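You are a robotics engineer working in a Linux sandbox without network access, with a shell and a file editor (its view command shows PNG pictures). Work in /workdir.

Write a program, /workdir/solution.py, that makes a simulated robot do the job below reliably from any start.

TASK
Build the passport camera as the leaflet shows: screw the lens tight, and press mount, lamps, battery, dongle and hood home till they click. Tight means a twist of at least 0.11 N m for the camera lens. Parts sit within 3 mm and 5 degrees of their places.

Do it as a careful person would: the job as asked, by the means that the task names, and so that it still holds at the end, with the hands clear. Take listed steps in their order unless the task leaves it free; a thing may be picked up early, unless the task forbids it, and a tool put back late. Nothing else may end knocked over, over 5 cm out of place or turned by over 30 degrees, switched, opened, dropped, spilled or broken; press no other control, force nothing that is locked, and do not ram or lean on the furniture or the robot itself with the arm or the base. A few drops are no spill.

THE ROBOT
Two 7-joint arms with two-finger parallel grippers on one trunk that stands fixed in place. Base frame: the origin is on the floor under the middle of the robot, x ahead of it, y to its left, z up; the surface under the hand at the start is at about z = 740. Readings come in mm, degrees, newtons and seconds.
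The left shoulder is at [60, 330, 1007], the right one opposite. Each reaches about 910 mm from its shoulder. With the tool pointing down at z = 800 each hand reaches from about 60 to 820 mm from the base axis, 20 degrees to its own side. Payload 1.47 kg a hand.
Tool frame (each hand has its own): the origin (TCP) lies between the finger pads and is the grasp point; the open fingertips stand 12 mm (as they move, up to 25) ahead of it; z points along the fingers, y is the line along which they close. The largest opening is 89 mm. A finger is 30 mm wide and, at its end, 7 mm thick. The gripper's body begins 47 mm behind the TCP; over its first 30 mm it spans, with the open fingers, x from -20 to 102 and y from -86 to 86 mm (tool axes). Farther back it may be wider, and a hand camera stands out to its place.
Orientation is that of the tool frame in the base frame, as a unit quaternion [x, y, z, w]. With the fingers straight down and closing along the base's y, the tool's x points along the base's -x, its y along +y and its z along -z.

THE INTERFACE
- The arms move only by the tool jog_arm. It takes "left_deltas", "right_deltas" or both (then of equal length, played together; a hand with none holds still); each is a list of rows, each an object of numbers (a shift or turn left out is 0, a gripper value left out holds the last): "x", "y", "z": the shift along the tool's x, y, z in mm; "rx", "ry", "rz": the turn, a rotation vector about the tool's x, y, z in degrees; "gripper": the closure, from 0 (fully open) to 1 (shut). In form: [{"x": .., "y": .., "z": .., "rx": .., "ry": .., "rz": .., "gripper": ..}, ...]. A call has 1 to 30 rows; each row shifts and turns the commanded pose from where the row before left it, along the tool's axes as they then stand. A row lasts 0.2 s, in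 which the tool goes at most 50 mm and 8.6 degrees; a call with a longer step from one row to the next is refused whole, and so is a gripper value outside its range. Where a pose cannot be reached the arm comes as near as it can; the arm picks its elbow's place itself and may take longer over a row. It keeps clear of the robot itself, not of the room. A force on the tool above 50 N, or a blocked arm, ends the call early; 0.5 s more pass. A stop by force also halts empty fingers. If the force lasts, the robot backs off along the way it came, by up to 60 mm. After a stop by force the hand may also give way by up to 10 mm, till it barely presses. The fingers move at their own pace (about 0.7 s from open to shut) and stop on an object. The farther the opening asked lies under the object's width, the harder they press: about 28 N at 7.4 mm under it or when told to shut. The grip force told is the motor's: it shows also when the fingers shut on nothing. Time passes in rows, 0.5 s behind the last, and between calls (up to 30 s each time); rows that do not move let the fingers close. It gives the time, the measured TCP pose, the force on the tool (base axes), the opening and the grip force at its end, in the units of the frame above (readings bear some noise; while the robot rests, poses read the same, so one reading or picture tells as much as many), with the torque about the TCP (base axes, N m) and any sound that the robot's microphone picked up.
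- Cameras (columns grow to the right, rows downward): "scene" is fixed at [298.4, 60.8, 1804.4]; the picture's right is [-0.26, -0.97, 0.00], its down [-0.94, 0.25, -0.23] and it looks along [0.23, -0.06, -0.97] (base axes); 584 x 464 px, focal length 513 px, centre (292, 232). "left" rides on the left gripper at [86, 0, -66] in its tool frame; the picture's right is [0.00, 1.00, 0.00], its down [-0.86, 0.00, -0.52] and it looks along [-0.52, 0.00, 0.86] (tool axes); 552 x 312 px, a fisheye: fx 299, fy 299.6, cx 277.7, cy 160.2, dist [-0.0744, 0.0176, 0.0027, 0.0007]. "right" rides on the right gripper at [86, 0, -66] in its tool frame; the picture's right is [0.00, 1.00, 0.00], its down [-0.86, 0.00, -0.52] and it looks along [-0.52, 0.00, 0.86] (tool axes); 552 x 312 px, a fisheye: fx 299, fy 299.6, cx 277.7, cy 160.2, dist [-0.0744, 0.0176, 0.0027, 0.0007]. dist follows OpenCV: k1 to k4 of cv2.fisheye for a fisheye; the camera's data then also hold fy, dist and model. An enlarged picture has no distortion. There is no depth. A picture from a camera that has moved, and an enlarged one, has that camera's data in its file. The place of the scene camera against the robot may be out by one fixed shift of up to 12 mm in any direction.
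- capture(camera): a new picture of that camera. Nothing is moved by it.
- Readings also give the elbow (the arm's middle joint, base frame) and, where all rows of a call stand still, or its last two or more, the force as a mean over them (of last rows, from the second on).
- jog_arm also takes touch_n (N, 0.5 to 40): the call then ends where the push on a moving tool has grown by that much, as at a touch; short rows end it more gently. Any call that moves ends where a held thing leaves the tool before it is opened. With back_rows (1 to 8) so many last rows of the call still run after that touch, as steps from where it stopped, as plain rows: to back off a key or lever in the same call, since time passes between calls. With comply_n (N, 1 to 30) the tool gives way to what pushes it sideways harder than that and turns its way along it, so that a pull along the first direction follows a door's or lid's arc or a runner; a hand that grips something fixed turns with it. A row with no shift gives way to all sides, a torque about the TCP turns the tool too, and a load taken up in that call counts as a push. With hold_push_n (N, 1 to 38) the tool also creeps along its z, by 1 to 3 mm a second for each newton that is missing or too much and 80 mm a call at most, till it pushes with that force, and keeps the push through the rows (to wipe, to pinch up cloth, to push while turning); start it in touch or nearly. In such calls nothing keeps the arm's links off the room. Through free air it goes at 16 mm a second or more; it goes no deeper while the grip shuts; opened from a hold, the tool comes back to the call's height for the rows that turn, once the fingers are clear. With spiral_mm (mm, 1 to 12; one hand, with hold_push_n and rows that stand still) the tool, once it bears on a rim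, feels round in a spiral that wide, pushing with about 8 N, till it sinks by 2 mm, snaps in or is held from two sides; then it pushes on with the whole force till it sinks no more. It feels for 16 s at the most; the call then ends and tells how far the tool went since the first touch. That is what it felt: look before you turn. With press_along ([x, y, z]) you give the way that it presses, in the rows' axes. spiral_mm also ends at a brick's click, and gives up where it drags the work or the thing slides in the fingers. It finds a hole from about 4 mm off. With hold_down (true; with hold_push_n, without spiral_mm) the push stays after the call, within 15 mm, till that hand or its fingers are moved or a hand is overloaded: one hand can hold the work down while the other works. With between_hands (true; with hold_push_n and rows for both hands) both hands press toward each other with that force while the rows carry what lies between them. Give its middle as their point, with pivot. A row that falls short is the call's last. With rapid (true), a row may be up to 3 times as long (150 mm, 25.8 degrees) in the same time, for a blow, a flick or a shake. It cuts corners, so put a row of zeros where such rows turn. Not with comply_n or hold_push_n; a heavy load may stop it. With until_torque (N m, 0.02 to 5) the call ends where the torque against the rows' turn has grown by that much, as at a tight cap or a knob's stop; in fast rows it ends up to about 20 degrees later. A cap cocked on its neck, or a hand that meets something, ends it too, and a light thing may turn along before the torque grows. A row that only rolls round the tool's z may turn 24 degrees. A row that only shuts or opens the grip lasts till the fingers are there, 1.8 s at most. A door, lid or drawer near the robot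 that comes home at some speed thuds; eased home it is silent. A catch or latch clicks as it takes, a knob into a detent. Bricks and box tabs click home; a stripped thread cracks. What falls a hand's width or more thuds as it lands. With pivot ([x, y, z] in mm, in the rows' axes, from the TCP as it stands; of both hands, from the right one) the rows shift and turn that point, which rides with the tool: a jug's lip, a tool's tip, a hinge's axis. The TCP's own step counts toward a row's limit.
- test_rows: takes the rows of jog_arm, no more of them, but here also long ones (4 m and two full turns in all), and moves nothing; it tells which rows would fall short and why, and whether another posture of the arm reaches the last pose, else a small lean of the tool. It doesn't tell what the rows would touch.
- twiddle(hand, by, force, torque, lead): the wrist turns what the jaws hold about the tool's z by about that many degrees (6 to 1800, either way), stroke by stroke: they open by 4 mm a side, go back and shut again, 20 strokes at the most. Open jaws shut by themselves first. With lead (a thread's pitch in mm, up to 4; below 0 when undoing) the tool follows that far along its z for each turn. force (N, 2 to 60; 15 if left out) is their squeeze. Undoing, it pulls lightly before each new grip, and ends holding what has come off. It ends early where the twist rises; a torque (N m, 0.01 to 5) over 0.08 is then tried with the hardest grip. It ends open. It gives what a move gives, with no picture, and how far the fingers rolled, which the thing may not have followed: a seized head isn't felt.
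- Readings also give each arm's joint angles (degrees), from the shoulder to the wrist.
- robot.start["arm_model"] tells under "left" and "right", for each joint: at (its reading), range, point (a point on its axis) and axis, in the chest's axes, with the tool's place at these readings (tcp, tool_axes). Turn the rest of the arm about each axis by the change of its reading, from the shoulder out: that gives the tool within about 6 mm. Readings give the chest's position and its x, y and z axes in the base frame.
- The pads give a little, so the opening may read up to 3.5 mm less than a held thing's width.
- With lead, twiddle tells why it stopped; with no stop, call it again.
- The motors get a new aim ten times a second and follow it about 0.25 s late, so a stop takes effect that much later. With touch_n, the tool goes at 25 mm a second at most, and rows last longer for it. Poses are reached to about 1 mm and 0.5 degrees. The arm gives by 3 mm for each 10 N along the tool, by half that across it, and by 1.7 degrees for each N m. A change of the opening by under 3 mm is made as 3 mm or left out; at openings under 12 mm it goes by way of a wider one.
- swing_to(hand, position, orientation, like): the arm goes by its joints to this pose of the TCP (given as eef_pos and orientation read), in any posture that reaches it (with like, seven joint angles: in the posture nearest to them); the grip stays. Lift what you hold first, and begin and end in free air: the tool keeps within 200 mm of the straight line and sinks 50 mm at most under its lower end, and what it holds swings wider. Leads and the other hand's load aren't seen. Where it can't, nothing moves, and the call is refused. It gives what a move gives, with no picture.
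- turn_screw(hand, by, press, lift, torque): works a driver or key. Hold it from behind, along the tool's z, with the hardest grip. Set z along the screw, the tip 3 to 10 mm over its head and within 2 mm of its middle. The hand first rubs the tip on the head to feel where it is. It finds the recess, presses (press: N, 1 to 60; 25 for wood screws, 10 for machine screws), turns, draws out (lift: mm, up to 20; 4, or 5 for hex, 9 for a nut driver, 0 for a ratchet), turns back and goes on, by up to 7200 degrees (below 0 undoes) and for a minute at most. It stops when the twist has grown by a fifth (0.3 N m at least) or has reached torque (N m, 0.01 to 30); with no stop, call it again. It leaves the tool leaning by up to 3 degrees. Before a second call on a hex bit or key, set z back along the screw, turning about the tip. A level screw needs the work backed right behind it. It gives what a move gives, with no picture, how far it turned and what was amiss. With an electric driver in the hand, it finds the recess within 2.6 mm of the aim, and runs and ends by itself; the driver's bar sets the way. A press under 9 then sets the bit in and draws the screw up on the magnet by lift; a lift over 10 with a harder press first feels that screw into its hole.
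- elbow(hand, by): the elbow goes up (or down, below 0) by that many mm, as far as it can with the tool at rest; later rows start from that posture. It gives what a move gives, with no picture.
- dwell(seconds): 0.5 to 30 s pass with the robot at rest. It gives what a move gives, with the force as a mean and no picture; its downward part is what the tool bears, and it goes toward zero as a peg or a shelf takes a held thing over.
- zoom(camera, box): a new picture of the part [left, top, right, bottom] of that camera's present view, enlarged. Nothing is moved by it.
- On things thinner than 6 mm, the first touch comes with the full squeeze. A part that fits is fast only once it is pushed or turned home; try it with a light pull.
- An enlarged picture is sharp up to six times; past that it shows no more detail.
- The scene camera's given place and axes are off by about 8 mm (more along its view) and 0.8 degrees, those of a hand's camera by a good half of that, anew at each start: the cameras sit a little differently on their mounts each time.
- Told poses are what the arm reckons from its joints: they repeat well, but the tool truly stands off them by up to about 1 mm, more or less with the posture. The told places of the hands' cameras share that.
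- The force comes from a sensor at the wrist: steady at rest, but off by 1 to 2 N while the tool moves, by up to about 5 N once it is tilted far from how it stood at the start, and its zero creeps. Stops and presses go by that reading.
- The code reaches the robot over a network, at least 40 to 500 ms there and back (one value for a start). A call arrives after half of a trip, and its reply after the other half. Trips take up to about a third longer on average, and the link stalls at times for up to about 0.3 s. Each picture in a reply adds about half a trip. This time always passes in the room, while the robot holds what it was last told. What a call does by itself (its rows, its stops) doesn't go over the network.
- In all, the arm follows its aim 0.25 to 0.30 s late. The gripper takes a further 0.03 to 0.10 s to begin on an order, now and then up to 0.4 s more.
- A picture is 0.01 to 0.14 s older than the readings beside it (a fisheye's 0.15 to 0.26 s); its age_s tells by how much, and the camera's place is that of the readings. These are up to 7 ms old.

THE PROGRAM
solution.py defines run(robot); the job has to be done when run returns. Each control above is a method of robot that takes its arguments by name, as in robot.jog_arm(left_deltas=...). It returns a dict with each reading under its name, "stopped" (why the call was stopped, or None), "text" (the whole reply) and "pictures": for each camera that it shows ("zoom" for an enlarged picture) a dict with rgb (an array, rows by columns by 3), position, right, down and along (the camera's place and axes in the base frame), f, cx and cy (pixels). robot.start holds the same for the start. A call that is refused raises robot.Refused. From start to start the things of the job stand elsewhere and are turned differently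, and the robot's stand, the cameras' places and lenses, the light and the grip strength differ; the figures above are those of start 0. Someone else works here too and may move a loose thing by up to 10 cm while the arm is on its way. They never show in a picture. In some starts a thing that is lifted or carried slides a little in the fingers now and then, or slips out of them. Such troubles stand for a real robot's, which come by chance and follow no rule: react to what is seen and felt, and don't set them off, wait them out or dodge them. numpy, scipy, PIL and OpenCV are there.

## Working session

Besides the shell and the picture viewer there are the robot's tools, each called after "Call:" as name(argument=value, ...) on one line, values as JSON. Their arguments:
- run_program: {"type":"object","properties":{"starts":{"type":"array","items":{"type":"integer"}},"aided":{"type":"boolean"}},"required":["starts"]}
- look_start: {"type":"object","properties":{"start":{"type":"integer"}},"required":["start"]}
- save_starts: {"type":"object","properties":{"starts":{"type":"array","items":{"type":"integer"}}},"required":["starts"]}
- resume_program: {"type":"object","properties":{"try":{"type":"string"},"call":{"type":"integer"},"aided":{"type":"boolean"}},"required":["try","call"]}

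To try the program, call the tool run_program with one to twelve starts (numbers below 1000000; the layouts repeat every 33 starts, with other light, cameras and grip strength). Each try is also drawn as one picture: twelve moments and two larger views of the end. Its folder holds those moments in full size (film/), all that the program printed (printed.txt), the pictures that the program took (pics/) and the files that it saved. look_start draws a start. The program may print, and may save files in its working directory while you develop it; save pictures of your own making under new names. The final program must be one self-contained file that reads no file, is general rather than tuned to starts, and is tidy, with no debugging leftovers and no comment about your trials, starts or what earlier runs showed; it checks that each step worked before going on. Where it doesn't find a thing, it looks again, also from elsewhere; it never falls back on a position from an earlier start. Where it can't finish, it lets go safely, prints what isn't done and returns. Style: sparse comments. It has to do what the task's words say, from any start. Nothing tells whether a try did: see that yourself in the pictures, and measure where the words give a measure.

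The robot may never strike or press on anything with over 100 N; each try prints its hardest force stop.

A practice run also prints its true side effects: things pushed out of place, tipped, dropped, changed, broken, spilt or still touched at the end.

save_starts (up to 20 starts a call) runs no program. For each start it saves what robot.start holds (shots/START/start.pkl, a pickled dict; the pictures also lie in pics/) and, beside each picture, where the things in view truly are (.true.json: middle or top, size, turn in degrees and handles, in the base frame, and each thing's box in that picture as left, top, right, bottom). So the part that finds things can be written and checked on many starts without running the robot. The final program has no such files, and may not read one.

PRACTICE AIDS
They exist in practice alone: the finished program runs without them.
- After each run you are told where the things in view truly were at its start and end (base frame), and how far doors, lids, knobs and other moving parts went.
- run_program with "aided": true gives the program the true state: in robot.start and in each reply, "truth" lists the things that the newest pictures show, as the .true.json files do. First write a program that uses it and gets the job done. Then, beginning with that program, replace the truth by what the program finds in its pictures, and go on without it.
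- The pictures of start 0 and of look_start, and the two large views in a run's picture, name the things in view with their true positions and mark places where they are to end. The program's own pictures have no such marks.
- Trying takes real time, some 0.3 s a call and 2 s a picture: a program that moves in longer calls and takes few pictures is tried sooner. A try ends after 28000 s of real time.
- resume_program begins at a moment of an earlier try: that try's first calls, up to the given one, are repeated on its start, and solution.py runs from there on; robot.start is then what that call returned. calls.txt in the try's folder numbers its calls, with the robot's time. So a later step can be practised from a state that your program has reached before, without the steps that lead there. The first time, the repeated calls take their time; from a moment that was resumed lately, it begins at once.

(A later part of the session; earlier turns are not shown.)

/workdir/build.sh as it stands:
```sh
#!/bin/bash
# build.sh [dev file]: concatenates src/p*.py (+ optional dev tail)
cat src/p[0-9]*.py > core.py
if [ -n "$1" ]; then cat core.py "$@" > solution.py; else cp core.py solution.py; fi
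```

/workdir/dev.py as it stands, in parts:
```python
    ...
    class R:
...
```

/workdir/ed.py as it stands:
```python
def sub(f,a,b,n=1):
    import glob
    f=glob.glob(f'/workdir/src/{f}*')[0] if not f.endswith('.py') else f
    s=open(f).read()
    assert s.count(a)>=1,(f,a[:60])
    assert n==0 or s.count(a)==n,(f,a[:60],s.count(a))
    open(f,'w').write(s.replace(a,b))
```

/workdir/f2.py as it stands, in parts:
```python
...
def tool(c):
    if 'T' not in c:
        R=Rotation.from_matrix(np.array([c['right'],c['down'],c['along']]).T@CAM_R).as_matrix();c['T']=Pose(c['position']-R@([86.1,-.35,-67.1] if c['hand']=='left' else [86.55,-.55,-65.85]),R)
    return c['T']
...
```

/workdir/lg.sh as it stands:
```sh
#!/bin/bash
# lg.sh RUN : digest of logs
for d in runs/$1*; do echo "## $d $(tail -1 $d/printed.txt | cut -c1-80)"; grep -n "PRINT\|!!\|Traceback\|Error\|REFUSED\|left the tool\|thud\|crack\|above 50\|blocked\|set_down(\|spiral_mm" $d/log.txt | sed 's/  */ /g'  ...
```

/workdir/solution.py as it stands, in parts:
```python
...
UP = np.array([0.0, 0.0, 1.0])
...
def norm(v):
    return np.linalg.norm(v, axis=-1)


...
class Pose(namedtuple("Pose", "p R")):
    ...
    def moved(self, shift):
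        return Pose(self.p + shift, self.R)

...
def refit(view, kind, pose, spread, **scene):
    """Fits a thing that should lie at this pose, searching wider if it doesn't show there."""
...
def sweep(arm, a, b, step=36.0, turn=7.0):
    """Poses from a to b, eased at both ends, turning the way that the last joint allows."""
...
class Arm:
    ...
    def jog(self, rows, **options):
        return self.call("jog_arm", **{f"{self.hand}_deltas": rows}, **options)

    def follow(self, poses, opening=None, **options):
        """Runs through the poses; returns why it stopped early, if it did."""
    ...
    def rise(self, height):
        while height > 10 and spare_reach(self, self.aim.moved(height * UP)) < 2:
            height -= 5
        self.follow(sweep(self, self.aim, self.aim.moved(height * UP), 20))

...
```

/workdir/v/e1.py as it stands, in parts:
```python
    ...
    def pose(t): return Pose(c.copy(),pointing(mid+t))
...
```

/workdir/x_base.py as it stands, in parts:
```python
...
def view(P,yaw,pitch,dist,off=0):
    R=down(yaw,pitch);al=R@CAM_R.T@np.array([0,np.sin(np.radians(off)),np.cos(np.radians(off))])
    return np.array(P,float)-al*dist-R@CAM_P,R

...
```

```bash
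cd /workdir && cp -r src v/src_019 && cat > e2.py <<'E'
from ed import sub
sub('p3','wider[1] > best[1] + 0.1 else','wider[1] > best[1] + 0.17 else')
sub('p7','''        held, share = refit(view, kind, view.tool @ arm.held.pose, [2, 0.4, 1, 0.3, 2, 0.3], axes=view.tool.R,
''','''        spread = [2, 0.4, 1, 0.3, 0.2 if kind == "dongle" else 2, 0.3]
        held, share = refit(view, kind, view.tool @ arm.held.pose, spread, axes=view.tool.R,
''')
sub('p6','''        self.follow(sweep(self, self.aim, self.aim.moved(height * UP), 20))
''','''        goal = self.aim.moved(height * UP)
        if "left the tool" in (self.follow(sweep(self, self.aim, goal, 20)) or ""):
            self.follow(sweep(self, self.aim, goal, 20))
''')
sub('p6','''        self.rise(3.2)
        forces = []
        for shift in (2, -4, 2):
            self.jog([{"y": shift}, {}, {}])
            forces.append(self.force @ self.pose.R[:, 1])
        return abs(forces[0] - forces[1]) > 4
''','''        self.rise(1 + 0.85 * np.clip(self.force[2] - self.zero[2], 2, 5))
        places = []
        for shift in (4, -8, 4):
            self.jog([{"y": shift}, {}, {}])
            places.append(self.pose.p)
        return norm(places[0] - places[1]) < 3
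''')
E
python e2.py && ./build.sh dev.py && python -c "import ast;ast.parse(open('solution.py').read())"; grep -h "share" runs/019*/log.txt | grep "fit housing" | awk '{print $NF}' | sort -n | awk '{a[NR]=$1} END{print NR,a[1],a[int(NR*0.05)],a[int(NR*0.25)],a[int(NR/2)]}'
```

```text
194 0.60 0.66 0.85 0.90
```

Call:
run_program(starts=[12,13,14,15,16,17,18,19], aided=true)

```text
start 12: the program ran to its end; ended at 1221 s after 609 calls; force stops 0; side effects: none; picture: runs/020_start12/film.png
truly, at the start (base frame, mm): camera housing middle [692.0, -17.0, 760.0], turned 89.0 degrees; sensor board middle [673.0, 171.0, 756.0], turned -74.0 degrees; lens filter middle [557.0, 247.0, 745.0], turned 125.0 degrees; lens mount middle [761.0, 147.0, 747.0], turned 104.0 degrees; camera lens middle [749.0, 392.0, 762.0], turned -118.0 degrees; lens hood middle [493.0, 105.0, 752.0], turned 121.0 degrees; iris emitter middle [709.0, -329.0, 750.0], turned -95.0 degrees; flash pod middle [536.0, -107.0, 750.0], turned -73.0 degrees; flash pod middle [794.0, -420.0, 750.0], turned 166.0 degrees; flash pod middle [485.0, -74.0, 750.0], turned 10.0 degrees; iris emitter middle [635.0, -331.0, 750.0], turned 179.0 degrees; flash pod middle [794.0, -167.0, 750.0], turned -127.0 degrees; flash pod middle [497.0, -326.0, 750.0], turned -119.0 degrees; flash pod middle [585.0, -297.0, 750.0], turned -84.0 degrees; camera battery middle [520.0, 8.0, 751.0], turned -37.0 degrees; signing dongle middle [717.0, -213.0, 746.0], turned 8.0 degrees
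truly, at the end (base frame, mm): camera housing middle [689.0, -19.0, 760.0], turned 87.0 degrees; sensor board middle [688.0, -50.0, 772.0], turned -92.0 degrees; lens mount middle [687.0, -50.0, 778.0], turned 88.0 degrees; camera lens middle [687.0, -50.0, 802.0], turned -157.0 degrees; lens hood middle [687.0, -50.0, 828.0], turned 90.0 degrees; iris emitter middle [691.0, 11.0, 777.0], turned -67.0 degrees; flash pod middle [647.0, -5.0, 777.0], turned -59.0 degrees; flash pod middle [732.0, -9.0, 777.0], turned -165.0 degrees; flash pod middle [628.0, -46.0, 777.0], turned 9.0 degrees; iris emitter middle [685.0, -109.0, 777.0], turned 177.0 degrees; flash pod middle [748.0, -52.0, 777.0], turned -114.0 degrees; flash pod middle [643.0, -90.0, 777.0], turned -107.0 degrees; flash pod middle [728.0, -94.0, 777.0], turned -85.0 degrees; camera battery middle [663.0, 70.0, 777.0], turned -93.0 degrees; signing dongle middle [738.0, 66.0, 788.0], turned 87.0 degrees
[300] Looking again: the right hand did not get there
[345] Looking again: the right hand did not get there
[425] Looking again: the hood is not in its seat
[479] Looking again: the hood is not in its seat
[499] Looking again: the hood is not where it was
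[518] Looking again: the hood is not where it was
[536] Looking again: the hood is not where it was
[587] Looking again: the hood is not in its seat
[607] Looking again: the hood is not where it was
[609] Not done: fit the hood
calls 609 time 1221.2

start 13: the program did not end by itself; ended at 764 s after 407 calls; force stops 1, the hardest at 50 N; side effects: none; picture: runs/020_start13/film.png
truly, at the start (base frame, mm): camera housing middle [653.0, 141.0, 760.0], turned -77.0 degrees; sensor board middle [540.0, 337.0, 756.0], turned -74.0 degrees; lens filter middle [675.0, 412.0, 745.0], turned -98.0 degrees; lens mount middle [500.0, 218.0, 747.0], turned -7.0 degrees; camera lens middle [433.0, 403.0, 762.0], turned 123.0 degrees; lens hood middle [835.0, 443.0, 752.0], turned 142.0 degrees; iris emitter middle [513.0, 111.0, 750.0], turned 74.0 degrees; flash pod middle [564.0, -17.0, 750.0], turned -61.0 degrees; flash pod middle [624.0, -125.0, 750.0], turned -125.0 degrees; flash pod middle [819.0, -224.0, 750.0], turned 163.0 degrees; iris emitter middle [735.0, -88.0, 750.0], turned 23.0 degrees; flash pod middle [455.0, 41.0, 750.0], turned 152.0 degrees; flash pod middle [455.0, 163.0, 750.0], turned -7.0 degrees; flash pod middle [669.0, -262.0, 750.0], turned 64.0 degrees; camera battery middle [486.0, -64.0, 751.0], turned 6.0 degrees; signing dongle middle [505.0, -291.0, 746.0], turned 91.0 degrees
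truly, at the end (base frame, mm): camera housing middle [653.0, 141.0, 760.0], turned -77.0 degrees; sensor board middle [647.0, 170.0, 772.0], turned -77.0 degrees; lens filter middle [646.0, 170.0, 783.0], turned -130.0 degrees; lens mount middle [646.0, 170.0, 777.0], turned -77.0 degrees; camera lens middle [433.0, 403.0, 762.0], turned 123.0 degrees; lens hood middle [835.0, 443.0, 752.0], turned 142.0 degrees; iris emitter middle [633.0, 228.0, 777.0], turned 74.0 degrees; flash pod middle [678.0, 221.0, 777.0], turned -46.0 degrees; flash pod middle [697.0, 138.0, 777.0], turned -110.0 degrees; flash pod middle [705.0, 183.0, 777.0], turned -167.0 degrees; iris emitter middle [659.0, 112.0, 777.0], turned 37.0 degrees; flash pod middle [595.0, 202.0, 777.0], turned 152.0 degrees; flash pod middle [588.0, 157.0, 777.0], turned -8.0 degrees; flash pod middle [614.0, 119.0, 777.0], turned 95.0 degrees; camera battery middle [702.0, 62.0, 777.0], turned 103.0 degrees; signing dongle middle [628.0, 45.0, 793.0], turned 103.0 degrees
[142] Looking again: the right hand did not get there
[152] Looking again: swing_to was refused: it found no way there; nothing moved
[252] Looking again: the part slipped out of the fingers
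[336] Looking again: the left hand did not get there

start 14: the program ran to its end; ended at 995 s after 447 calls; force stops 0; side effects: none; picture: runs/020_start14/film.png
truly, at the start (base frame, mm): camera housing middle [597.0, 74.0, 760.0], turned -1.0 degrees; sensor board middle [666.0, 207.0, 756.0], turned -71.0 degrees; lens filter middle [518.0, 197.0, 745.0], turned -162.0 degrees; lens mount middle [629.0, 382.0, 747.0], turned 32.0 degrees; camera lens middle [740.0, 459.0, 762.0], turned 93.0 degrees; lens hood middle [444.0, 284.0, 752.0], turned 41.0 degrees; iris emitter middle [655.0, -333.0, 750.0], turned -158.0 degrees; flash pod middle [553.0, -342.0, 750.0], turned -74.0 degrees; flash pod middle [864.0, -140.0, 750.0], turned -28.0 degrees; flash pod middle [531.0, -111.0, 750.0], turned 62.0 degrees; iris emitter middle [818.0, -273.0, 750.0], turned 113.0 degrees; flash pod middle [490.0, -145.0, 750.0], turned -84.0 degrees; flash pod middle [587.0, -85.0, 750.0], turned -111.0 degrees; flash pod middle [440.0, 69.0, 750.0], turned 92.0 degrees; camera battery middle [715.0, -143.0, 751.0], turned 112.0 degrees; signing dongle middle [695.0, -249.0, 746.0], turned 157.0 degrees
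truly, at the end (base frame, mm): camera housing middle [597.0, 74.0, 760.0], turned -1.0 degrees; sensor board middle [567.0, 75.0, 772.0], turned -1.0 degrees; lens filter middle [567.0, 74.0, 783.0], turned -178.0 degrees; lens mount middle [567.0, 75.0, 777.0], turned -1.0 degrees; camera lens middle [567.0, 75.0, 800.0], turned 64.0 degrees; lens hood middle [567.0, 75.0, 827.0], turned 27.0 degrees; iris emitter middle [507.0, 76.0, 777.0], turned -113.0 degrees; flash pod middle [568.0, 135.0, 777.0], turned -30.0 degrees; flash pod middle [610.0, 116.0, 777.0], turned 1.0 degrees; flash pod middle [566.0, 15.0, 777.0], turned 78.0 degrees; iris emitter middle [627.0, 74.0, 777.0], turned 155.0 degrees; flash pod middle [525.0, 118.0, 777.0], turned -69.0 degrees; flash pod middle [609.0, 32.0, 777.0], turned -112.0 degrees; flash pod middle [524.0, 33.0, 777.0], turned 77.0 degrees; camera battery middle [686.0, 102.0, 777.0], turned 179.0 degrees; signing dongle middle [684.0, 27.0, 788.0], turned 179.0 degrees
[113] Looking again: the fingers missed the emitter
[447] The camera is built.
calls 447 time 994.7

start 15: the program ran to its end; ended at 868 s after 418 calls; force stops 0; side effects: none; picture: runs/020_start15/film.png
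truly, at the start (base frame, mm): camera housing middle [576.0, 81.0, 760.0], turned 175.0 degrees; sensor board middle [715.0, 214.0, 756.0], turned -91.0 degrees; lens filter middle [493.0, 303.0, 745.0], turned 80.0 degrees; lens mount middle [528.0, 409.0, 747.0], turned -174.0 degrees; camera lens middle [516.0, 239.0, 762.0], turned 166.0 degrees; lens hood middle [705.0, 392.0, 752.0], turned 156.0 degrees; iris emitter middle [818.0, -216.0, 750.0], turned -109.0 degrees; flash pod middle [567.0, 300.0, 750.0], turned 45.0 degrees; flash pod middle [680.0, -200.0, 750.0], turned 38.0 degrees; flash pod middle [753.0, -34.0, 750.0], turned 121.0 degrees; iris emitter middle [670.0, -294.0, 750.0], turned -100.0 degrees; flash pod middle [584.0, -306.0, 750.0], turned -30.0 degrees; flash pod middle [585.0, -75.0, 750.0], turned 97.0 degrees; flash pod middle [622.0, -224.0, 750.0], turned 138.0 degrees; camera battery middle [684.0, -113.0, 751.0], turned -23.0 degrees; signing dongle middle [737.0, -252.0, 746.0], turned 3.0 degrees
truly, at the end (base frame, mm): camera housing middle [576.0, 81.0, 760.0], turned 174.0 degrees; sensor board middle [606.0, 78.0, 772.0], turned -5.0 degrees; lens filter middle [606.0, 78.0, 783.0], turned 64.0 degrees; lens mount middle [606.0, 78.0, 777.0], turned 176.0 degrees; camera lens middle [606.0, 78.0, 800.0], turned 153.0 degrees; lens hood middle [606.0, 78.0, 827.0], turned 126.0 degrees; iris emitter middle [666.0, 72.0, 777.0], turned -94.0 degrees; flash pod middle [559.0, 40.0, 777.0], turned 15.0 degrees; flash pod middle [644.0, 31.0, 777.0], turned 52.0 degrees; flash pod middle [652.0, 116.0, 777.0], turned 136.0 degrees; iris emitter middle [546.0, 84.0, 777.0], turned -70.0 degrees; flash pod middle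 [600.0, 18.0, 777.0], turned 0.0 degrees; flash pod middle [568.0, 124.0, 777.0], turned 111.0 degrees; flash pod middle [612.0, 137.0, 777.0], turned 168.0 degrees; camera battery middle [485.0, 59.0, 777.0], turned -6.0 degrees; signing dongle middle [493.0, 134.0, 788.0], turned 174.0 degrees
[92] Looking again: the fingers missed the filter
[418] The camera is built.
calls 418 time 867.5

start 16: the program ran to its end; ended at 1108 s after 556 calls; force stops 2, the hardest at 50 N; side effects: none; picture: runs/020_start16/film.png
truly, at the start (base frame, mm): camera housing middle [634.0, -90.0, 760.0], turned -90.0 degrees; sensor board middle [521.0, 77.0, 756.0], turned -116.0 degrees; lens filter middle [677.0, 205.0, 745.0], turned -47.0 degrees; lens mount middle [696.0, 95.0, 747.0], turned -172.0 degrees; camera lens middle [432.0, 261.0, 762.0], turned 92.0 degrees; lens hood middle [774.0, 239.0, 752.0], turned 19.0 degrees; iris emitter middle [533.0, -434.0, 750.0], turned 103.0 degrees; flash pod middle [608.0, -539.0, 750.0], turned 4.0 degrees; flash pod middle [740.0, -196.0, 750.0], turned 160.0 degrees; flash pod middle [740.0, -251.0, 750.0], turned -164.0 degrees; iris emitter middle [735.0, -488.0, 750.0], turned 65.0 degrees; flash pod middle [515.0, -104.0, 750.0], turned -114.0 degrees; flash pod middle [804.0, -377.0, 750.0], turned 58.0 degrees; flash pod middle [627.0, -403.0, 750.0], turned 128.0 degrees; camera battery middle [470.0, -192.0, 751.0], turned 127.0 degrees; signing dongle middle [566.0, -333.0, 746.0], turned -87.0 degrees
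truly, at the end (base frame, mm): camera housing middle [634.0, -90.0, 760.0], turned -90.0 degrees; sensor board middle [634.0, -60.0, 772.0], turned -90.0 degrees; lens mount middle [634.0, -60.0, 778.0], turned 90.0 degrees; camera lens middle [634.0, -60.0, 802.0], turned 68.0 degrees; lens hood middle [634.0, -60.0, 828.0], turned -2.0 degrees; iris emitter middle [634.0, 0.0, 777.0], turned 149.0 degrees; flash pod middle [591.0, -18.0, 777.0], turned 44.0 degrees; flash pod middle [676.0, -18.0, 777.0], turned 175.0 degrees; flash pod middle [676.0, -103.0, 777.0], turned -165.0 degrees; iris emitter middle [634.0, -120.0, 777.0], turned 94.0 degrees; flash pod middle [574.0, -60.0, 777.0], turned -115.0 degrees; flash pod middle [694.0, -60.0, 777.0], turned 73.0 degrees; flash pod middle [591.0, -102.0, 777.0], turned 157.0 degrees; camera battery middle [663.0, -178.0, 777.0], turned 90.0 degrees; signing dongle middle [588.0, -178.0, 788.0], turned 90.0 degrees
[151] Looking again: the pod is not where it was
[440] Looking again: the hood is not in its seat
[458] Looking again: the hood is not where it was
[477] Looking again: no way to take the hood
[497] Looking again: the hood is not where it was
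[516] Looking again: no way to take the hood
[535] Looking again: the hood is not where it was
[554] Looking again: the hood is not where it was
[556] Not done: fit the hood
calls 556 time 1108.0

start 17: the program ran to its end; ended at 985 s after 481 calls; force stops 1, the hardest at 50 N; side effects: none; picture: runs/020_start17/film.png
truly, at the start (base frame, mm): camera housing middle [626.0, 93.0, 760.0], turned -23.0 degrees; sensor board middle [541.0, 266.0, 756.0], turned -104.0 degrees; lens filter middle [719.0, 392.0, 745.0], turned 83.0 degrees; lens mount middle [633.0, 483.0, 747.0], turned 150.0 degrees; camera lens middle [813.0, 379.0, 762.0], turned 60.0 degrees; lens hood middle [655.0, 292.0, 752.0], turned 80.0 degrees; iris emitter middle [678.0, -137.0, 750.0], turned -104.0 degrees; flash pod middle [544.0, -347.0, 750.0], turned -130.0 degrees; flash pod middle [804.0, -143.0, 750.0], turned -14.0 degrees; flash pod middle [595.0, -368.0, 750.0], turned 154.0 degrees; iris emitter middle [559.0, -113.0, 750.0], turned 21.0 degrees; flash pod middle [493.0, -81.0, 750.0], turned 60.0 degrees; flash pod middle [769.0, -321.0, 750.0], turned 16.0 degrees; flash pod middle [668.0, -57.0, 750.0], turned -140.0 degrees; camera battery middle [919.0, -235.0, 751.0], turned 122.0 degrees; signing dongle middle [632.0, -228.0, 746.0], turned 7.0 degrees
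truly, at the end (base frame, mm): camera housing middle [626.0, 93.0, 760.0], turned -23.0 degrees; sensor board middle [598.0, 105.0, 772.0], turned 157.0 degrees; lens filter middle [598.0, 105.0, 783.0], turned 68.0 degrees; lens mount middle [598.0, 105.0, 777.0], turned 157.0 degrees; camera lens middle [598.0, 105.0, 801.0], turned 32.0 degrees; lens hood middle [598.0, 105.0, 827.0], turned 63.0 degrees; iris emitter middle [654.0, 81.0, 777.0], turned -90.0 degrees; flash pod middle [575.0, 49.0, 777.0], turned -85.0 degrees; flash pod middle [654.0, 127.0, 777.0], turned 16.0 degrees; flash pod middle [576.0, 160.0, 777.0], turned -161.0 degrees; iris emitter middle [543.0, 128.0, 777.0], turned 51.0 degrees; flash pod middle [543.0, 82.0, 777.0], turned 74.0 degrees; flash pod middle [622.0, 160.0, 777.0], turned 60.0 degrees; flash pod middle [621.0, 49.0, 777.0], turned -140.0 degrees; camera battery middle [719.0, 87.0, 777.0], turned 157.0 degrees; signing dongle middle [690.0, 17.0, 788.0], turned 157.0 degrees
[92] Looking again: the fingers missed the filter
[481] The camera is built.
calls 481 time 984.6

start 18: the program ran to its end; ended at 952 s after 402 calls; force stops 0; side effects: none; picture: runs/020_start18/film.png
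truly, at the start (base frame, mm): camera housing middle [705.0, 94.0, 760.0], turned -80.0 degrees; sensor board middle [592.0, 312.0, 756.0], turned -109.0 degrees; lens filter middle [635.0, 501.0, 745.0], turned 37.0 degrees; lens mount middle [714.0, 386.0, 747.0], turned -35.0 degrees; camera lens middle [505.0, 317.0, 762.0], turned 102.0 degrees; lens hood middle [924.0, 445.0, 752.0], turned -57.0 degrees; iris emitter middle [545.0, 6.0, 750.0], turned -136.0 degrees; flash pod middle [533.0, 88.0, 750.0], turned -11.0 degrees; flash pod middle [776.0, -282.0, 750.0], turned -7.0 degrees; flash pod middle [631.0, -272.0, 750.0], turned 94.0 degrees; iris emitter middle [720.0, -296.0, 750.0], turned 169.0 degrees; flash pod middle [844.0, -121.0, 750.0], turned 120.0 degrees; flash pod middle [740.0, -90.0, 750.0], turned 28.0 degrees; flash pod middle [621.0, -201.0, 750.0], turned 138.0 degrees; camera battery middle [573.0, -139.0, 751.0], turned 113.0 degrees; signing dongle middle [515.0, -338.0, 746.0], turned 95.0 degrees
truly, at the end (base frame, mm): camera housing middle [705.0, 94.0, 760.0], turned -80.0 degrees; sensor board middle [700.0, 124.0, 772.0], turned 100.0 degrees; lens filter middle [700.0, 124.0, 783.0], turned 5.0 degrees; lens mount middle [700.0, 124.0, 777.0], turned -80.0 degrees; camera lens middle [700.0, 124.0, 801.0], turned 91.0 degrees; lens hood middle [700.0, 124.0, 827.0], turned -86.0 degrees; iris emitter middle [690.0, 183.0, 777.0], turned -105.0 degrees; flash pod middle [641.0, 114.0, 777.0], turned -11.0 degrees; flash pod middle [749.0, 89.0, 777.0], turned 22.0 degrees; flash pod middle [665.0, 75.0, 777.0], turned 124.0 degrees; iris emitter middle [710.0, 65.0, 777.0], turned -161.0 degrees; flash pod middle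 [759.0, 134.0, 777.0], turned 150.0 degrees; flash pod middle [734.0, 173.0, 777.0], turned 72.0 degrees; flash pod middle [651.0, 158.0, 777.0], turned 168.0 degrees; camera battery middle [749.0, 13.0, 777.0], turned 100.0 degrees; signing dongle middle [675.0, 0.0, 788.0], turned 100.0 degrees
[402] The camera is built.
calls 402 time 952.1

start 19: the program ran to its end; ended at 1071 s after 483 calls; force stops 0; side effects: none; picture: runs/020_start19/film.png
truly, at the start (base frame, mm): camera housing middle [650.0, 149.0, 760.0], turned 95.0 degrees; sensor board middle [654.0, 333.0, 756.0], turned -103.0 degrees; lens filter middle [519.0, 208.0, 745.0], turned -147.0 degrees; lens mount middle [510.0, 335.0, 747.0], turned 66.0 degrees; camera lens middle [413.0, 356.0, 762.0], turned -77.0 degrees; lens hood middle [840.0, 423.0, 752.0], turned 145.0 degrees; iris emitter middle [350.0, 14.0, 750.0], turned 138.0 degrees; flash pod middle [401.0, -203.0, 750.0], turned -68.0 degrees; flash pod middle [846.0, -153.0, 750.0], turned -179.0 degrees; flash pod middle [404.0, -148.0, 750.0], turned 135.0 degrees; iris emitter middle [682.0, -281.0, 750.0], turned 103.0 degrees; flash pod middle [666.0, -63.0, 750.0], turned -153.0 degrees; flash pod middle [659.0, -198.0, 750.0], turned -154.0 degrees; flash pod middle [409.0, -32.0, 750.0], turned -67.0 degrees; camera battery middle [624.0, -127.0, 751.0], turned -126.0 degrees; signing dongle middle [774.0, -152.0, 746.0], turned -100.0 degrees
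truly, at the end (base frame, mm): camera housing middle [650.0, 149.0, 760.0], turned 95.0 degrees; sensor board middle [653.0, 120.0, 772.0], turned -85.0 degrees; lens filter middle [652.0, 120.0, 783.0], turned -149.0 degrees; lens mount middle [652.0, 120.0, 777.0], turned 95.0 degrees; camera lens middle [652.0, 120.0, 800.0], turned -103.0 degrees; lens hood middle [652.0, 120.0, 827.0], turned 111.0 degrees; iris emitter middle [647.0, 179.0, 777.0], turned 123.0 degrees; flash pod middle [593.0, 114.0, 777.0], turned -54.0 degrees; flash pod middle [691.0, 166.0, 777.0], turned -179.0 degrees; flash pod middle [606.0, 158.0, 777.0], turned 178.0 degrees; iris emitter middle [658.0, 60.0, 777.0], turned 133.0 degrees; flash pod middle [712.0, 125.0, 777.0], turned -138.0 degrees; flash pod middle [699.0, 81.0, 777.0], turned -139.0 degrees; flash pod middle [614.0, 74.0, 777.0], turned -52.0 degrees; camera battery middle [612.0, 234.0, 777.0], turned -85.0 degrees; signing dongle middle [687.0, 241.0, 788.0], turned 95.0 degrees
[147] Looking again: the fingers missed the pod
[483] The camera is built.
calls 483 time 1070.7
```

```bash
cd /workdir && ./lg.sh 020_start13 200 30; tail -32 runs/020_start13/log.txt | sed 's/  */ /g' | cut -c1-220; tail -5 runs/020_start13/calls.txt | cut -c1-300; cat runs/020_start13/printed.txt; ls runs/020_start13
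```

```text
## runs/020_start13 [336] Looking again: the left hand did not get there
250: PRINT Looking again: the right hand did not get there
254: set_down( R <380.0,260.0,740.0 yaw45.0 z1.000>)
269: #152 swing_to position=(405.00 160.00 1080.00) REFUSED
271: PRINT Looking again: swing_to was refused: it found no way there; nothing moved
478: !! MOVED flash pod [455.0, 163.0, 750.0] yaw-7.0 -> [491.0, 124.0, 750.0] yaw95.0 tilt0
479: #252 456s R jog_arm 17r => <521.8,183.8,863.2 y60 p7> w10.9 F[0.5, -0.8, -0.2] heard: thud | 8 : the held thing left the tool
481: PRINT Looking again: the part slipped out of the fingers
644: PRINT Looking again: the left hand did not get there
 choose -> (Plan(5.4 r <519.6,-290.7,770.6 y-0 p-38> w18.6 o33 -> <628.6,44.5,766.0 yaw103.1 z1.000>) True) 
 #387 724s R jog_arm 3r g33 => <518.8,-289.7,819.0 y0 p-38> w32.8 F[1.5, 1.3, -0.7] 
 #388 728s R jog_arm 14r touch_n=5 => <519.0,-290.2,769.4 y0 p-38> w32.8 F[2.0, 1.0, -0.6] 
 #389 729s R jog_arm 1r g11 => <519.1,-290.2,769.6 y0 p-38> w19.2 F[1.7, 1.1, -0.4] 
 -> (Plan(5.4 r <519.6,-290.7,770.6 y-0 p-38> w18.6 o33 -> <628.6,44.5,766.0 yaw103.1 z1.000>) True) 
 insert( R <628.6,44.5,766.0 yaw103.1 z1.000> (88.00 -45.00 26))
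 #390 734s R jog_arm 21r => <605.2,39.5,826.4 y13 p52> w18.9 F[-1.1, -1.1, 1.2] J[ 86 56 -63 116 -39 -22 88] 
 sight( R (88.00 -45.00 26))
 #391 734s R zoom box=(158 107 405 312) => 
 fit dongle moved [1.2 0.3 1. ] turn [-0. 0. -0.] share 0.53
 fit dongle moved [1.2 0.4 0.9] turn [ 0. 0. -0.] share 0.53
 fit dongle moved [1.2 0.4 0.6] turn [0. 0. 0.] share 0.56
 fit housing moved [ 1. 0.3 -1. ] turn [ 0. 0. -0.1] share 0.90
 -> <629.5,44.8,765.0 yaw103.1 z1.000> hold <-11.7,-0.1,40.6 y-90 p0> at <629.4,45.2,792.2 yaw103.2 z1.000> TRUE [631.0, 45.0, 812.0] yaw103.0 tilt4 z[790.0, 834.0] housing <653.5,140.7,740.0 yaw-76.9 z1.000> TRUE [653.0
 #392 735s R jog_arm 2r => <604.6,39.8,813.8 y13 p52> w18.9 F[-1.2, -1.2, 1.1] J[ 86 59 -63 115 -37 -23 88] 
 #393 736s R jog_arm 14r touch_n=4.00 => <604.5,39.2,811.3 y13 p52> w18.9 F[-2.1, -1.0, 2.0] J[ 86 59 -63 115 -37 -23 88] 5 : TOUCH
 #394 738s R jog_arm 5r hold_push_n=5 => <604.5,39.1,811.2 y13 p52> w18.9 F[-2.5, -1.3, 4.8] J[ 86 60 -63 116 -36 -23 88] 
 #395 740s R jog_arm 5r hold_push_n=4 => <604.5,39.2,811.2 y13 p52> w18.9 F[-1.6, -1.1, 3.6] J[ 86 60 -63 116 -36 -23 88] 
 #396 746s R jog_arm 30r hold_push_n=4 => <603.1,39.2,810.0 y13 p52> w19.2 F[-3.7, -3.4, 4.1] J[ 86 59 -62 116 -36 -23 87] 
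 #397 748s R jog_arm 5r hold_push_n=8 => <603.0,39.1,809.4 y13 p52> w19.2 F[-3.5, -3.3, 7.7] J[ 86 60 -63 116 -35 -24 88] 
 #398 750s R jog_arm 5r hold_push_n=14 => <602.8,38.8,807.9 y13 p53> w19.2 F[-4.9, -3.4, 14.5] J[ 87 61 -63 116 -33 -24 88] 
 #399 751s R jog_arm 5r hold_push_n=20 => <602.7,38.6,806.3 y13 p53> w19.2 F[-6.2, -3.8, 20.4] J[ 87 62 -64 117 -32 -25 88] 
 #400 753s R jog_arm 5r hold_push_n=2 => <603.1,39.0,806.7 y13 p52> w19.2 F[1.1, -0.3, 3.5] J[ 86 60 -63 116 -34 -24 87] 
 enclosed(R)
 #401 754s R jog_arm 2r => <602.9,39.0,806.8 y13 p52> w19.2 F[3.2, 0.9, -2.6] J[ 86 60 -62 116 -34 -24 87] 
 #402 755s R jog_arm 3r => <602.6,38.5,807.1 y14 p52> w18.9 F[3.0, 4.0, -3.0] J[ 86 60 -63 116 -34 -25 86] 
 #403 756s R jog_arm 3r => <602.4,39.1,807.1 y13 p52> w18.9 F[0.6, -3.8, -0.4] J[ 86 60 -62 116 -34 -23 86] 
 #404 757s R jog_arm 3r => <602.4,38.7,807.1 y13 p52> w18.9 F[2.3, 0.0, -1.8] J[ 86 60 -62 116 -34 -24 86] 
 -> True 
 #405 759s R jog_arm 1r g26 => <602.3,38.8,807.1 y13 p52> w26.0 F[-1.2, -1.2, 1.3] J[ 86 60 -62 116 -34 -24 86] 
 #406 761s R jog_arm 6r => <602.2,37.8,855.1 y13 p52> w26.0 F[-1.0, -1.2, 1.0] J[ 86 50 -63 118 -38 -19 83] 
 press( dongle (88.00 -45.00 26))
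402 756.1 s jog_arm
403 757.3 s jog_arm
404 758.8 s jog_arm
405 760.6 s jog_arm
406 763.5 s jog_arm
[142] Looking again: the right hand did not get there
[152] Looking again: swing_to was refused: it found no way there; nothing moved
[252] Looking again: the part slipped out of the fingers
[336] Looking again: the left hand did not get there
calls.txt
film
film.png
log.txt
pics
printed.txt
solution.py
```

```bash
cd /workdir && awk '/==== INSTALL mount/,/==== DONE filter/' runs/020_start16/log.txt | grep -v "capture\|zoom" | sed 's/  */ /g' | cut -c1-200 | tail -52
```

```text
 #61 104s L jog_arm 21r => <634.0,-60.2,820.2 y-90 p7> w51.9 F[0.4, 0.5, -1.0] 
 sight( L (-30.00 0.00 30))
 fit mount moved [ 0. -0.4 -0. ] turn [-0.1 0. -0. ] share 0.99
 fit housing moved [-0.3 -0.3 -0.2] turn [-0. -0. -0.1] share 0.92
 -> <634.4,-60.6,769.8 yaw-90.0 z1.000> hold <-2.1,-0.0,27.2 y0 p7> at <634.0,-61.5,792.9 yaw-90.0 z1.000> TRUE [634.0, -61.0, 800.0] yaw90.0 tilt0 z[793.0, 807.0] housing <634.4,-90.6,740.0 yaw-90.0 
 #63 105s L jog_arm 2r => <633.4,-59.5,815.6 y-90 p7> w51.9 F[0.2, 0.3, -0.6] 
 #64 109s L jog_arm 16r touch_n=4.00 => <634.3,-59.5,798.9 y-90 p7> w51.9 F[0.0, 0.4, 0.5] 16 : TOUCH
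 #65 110s L jog_arm 5r hold_push_n=5 => <634.6,-59.5,798.8 y-90 p7> w51.9 F[-0.3, 1.1, 5.0] 
 #66 112s L jog_arm 5r hold_push_n=8 => <634.6,-59.5,798.7 y-90 p7> w51.9 F[-0.6, 1.4, 8.4] 
 #67 114s L jog_arm 5r hold_push_n=14 => <634.5,-59.2,798.6 y-90 p8> w51.9 F[0.2, 0.1, 13.5] 
 #68 115s L jog_arm 5r hold_push_n=20 => <634.0,-59.0,797.4 y-90 p8> w51.9 F[-1.9, 1.8, 19.5] heard: snap
 #69 117s L jog_arm 5r hold_push_n=2 => <634.0,-59.1,797.4 y-90 p7> w51.9 F[-0.1, 0.8, 2.7] 
 #70 118s L jog_arm 1r g59 => <634.0,-59.2,795.8 y-90 p7> w58.8 F[0.3, 0.3, 0.0] 
 #71 120s L jog_arm 5r => <633.5,-58.9,822.9 y-90 p7> w58.8 F[0.3, 0.3, -0.1] 
 ==== DONE mount TRUE [634.0, -60.0, 777.0] yaw90.0 tilt0 z[770.0, 784.0] want [634.4 -60.6 770. ] TRUE [634.0, -90.0, 760.0] yaw-90.0 tilt0 z[740.0, 781.0]
 ==== INSTALL filter [-30. 0. 38.] after call 71
 take( filter<677.8,204.9,740.0 yaw0.0 z1.000> (-30.00 0.00 38))
 choose -> (Plan(4.1 l <677.8,204.9,768.3 y-30 p0> w24 o38 -> <634.4,-60.6,778.0 yaw-15.0 z1.000>) True) 
 #72 123s L jog_arm 13r g38 => <677.8,204.8,818.6 y-30 p-0> w37.5 F[0.1, 0.4, 0.2] 
 examine( L filter<677.8,204.9,740.0 yaw0.0 z1.000>)
 fit filter moved [0.1 0.2 0. ] turn [0. 0. 0.] share 0.97
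 -> None filter<677.1,204.9,740.0 yaw0.0 z1.000>TRUE [677.0, 205.0, 745.0] yaw-47.0 tilt0 z[740.0, 750.0]
 choose -> (Plan(3.5 l <677.1,204.9,768.3 y-30 p0> w24 o38 -> <634.4,-60.6,778.0 yaw-15.0 z1.000>) True) 
 #74 124s L jog_arm 3r g38 => <677.7,204.7,818.7 y-30 p-0> w37.5 F[0.2, 0.2, 0.2] 
 #75 128s L jog_arm 14r touch_n=5 => <677.4,204.8,767.8 y-30 p-0> w37.5 F[0.0, 0.3, 0.1] 
 #76 130s L jog_arm 1r g16 => <677.4,204.8,767.7 y-30 p-0> w24.0 F[0.0, 0.2, 0.1] 
 -> (Plan(3.5 l <677.1,204.9,768.3 y-30 p0> w24 o38 -> <634.4,-60.6,778.0 yaw-15.0 z1.000>) True) 
 insert( L <634.4,-60.6,778.0 yaw-15.0 z1.000> (-30.00 0.00 38))
 #77 133s L jog_arm 15r => <634.1,-60.7,821.5 y-45 p-0> w24.0 F[0.2, 0.4, -0.2] 
 sight( L (-30.00 0.00 38))
 fit filter moved [ 0.2 -0.2 0.1] turn [0.2 0.2 0. ] share 0.76
 fit housing moved [0.4 0.5 0.4] turn [-0. -0. 0.] share 0.94
 fit mount moved [-0.1 0.1 0. ] turn [0. 0. 0.] share 0.85
 -> <634.7,-60.0,778.4 yaw-14.8 z1.000> hold <-0.0,-0.0,27.5 y-30 p0> at <634.1,-60.6,794.0 yaw-14.8 z1.000> TRUE [634.0, -60.0, 798.0] yaw-62.0 tilt0 z[793.0, 804.0] housing <634.9,-90.1,740.0 yaw-90
 #79 134s L jog_arm 2r => <634.4,-60.1,818.8 y-45 p0> w24.0 F[0.3, 0.5, -0.1] 
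 #80 137s L jog_arm 12r touch_n=4.00 => <634.8,-60.1,810.1 y-45 p0> w24.0 F[0.4, 0.2, 0.5] 9 : TOUCH
 #81 138s L jog_arm 5r hold_push_n=5 => <635.1,-60.2,809.9 y-45 p0> w24.0 F[-0.4, 1.3, 5.8] 
 #82 140s L jog_arm 5r hold_push_n=8 => <635.0,-60.2,809.9 y-45 p1> w24.0 F[-0.1, 1.2, 8.0] 
 #83 142s L jog_arm 5r hold_push_n=2 => <634.5,-60.1,810.0 y-45 p0> w24.0 F[0.9, 0.2, 2.2] 
 #84 143s L jog_arm 1r g31 => <634.2,-60.1,807.5 y-45 p0> w31.5 F[0.2, 0.2, 0.1] 
 #85 144s L jog_arm 5r => <633.8,-59.9,831.2 y-45 p0> w31.5 F[0.2, 0.1, -0.2] 
 press( filter (-30.00 0.00 38))
 #86 146s L jog_arm 2r => <633.9,-60.1,839.2 y-45 p0> w31.2 F[0.0, 0.3, -0.2] 
 #87 148s L jog_arm 6r g0 => <643.4,-68.3,839.9 y-45 p7> w0.0 F[-0.1, 0.3, 0.0] 
 fit housing moved [-0.3 -0.2 0.1] turn [ 0. -0. -0.] share 0.94
 #89 149s L jog_arm 2r => <643.0,-68.7,825.0 y-45 p7> w0.0 F[0.1, 0.4, 0.0] 
 #90 152s L jog_arm 11r touch_n=4.00 => <643.2,-68.9,814.6 y-45 p7> w0.0 F[0.3, 0.1, 0.4] 11 : TOUCH
 #91 153s L jog_arm 5r hold_push_n=5 => <643.3,-69.0,814.6 y-45 p7> w0.0 F[-0.7, 0.8, 5.8] 
 #92 155s L jog_arm 5r hold_push_n=2 => <643.1,-68.9,814.6 y-45 p7> w0.0 F[1.2, -0.2, 2.5] 
 #93 156s L jog_arm 5r => <643.1,-69.0,837.6 y-45 p7> w0.0 F[0.0, 0.3, -0.1] 
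 -> 0.40 
 ==== DONE filter TRUE [634.0, -60.0, 783.0] yaw-61.0 tilt0 z[778.0, 788.0] want [634.6 -60.3 778. ] TRUE [634.0, -90.0, 760.0] yaw-90.0 tilt0 z[740.0, 781.0]
```

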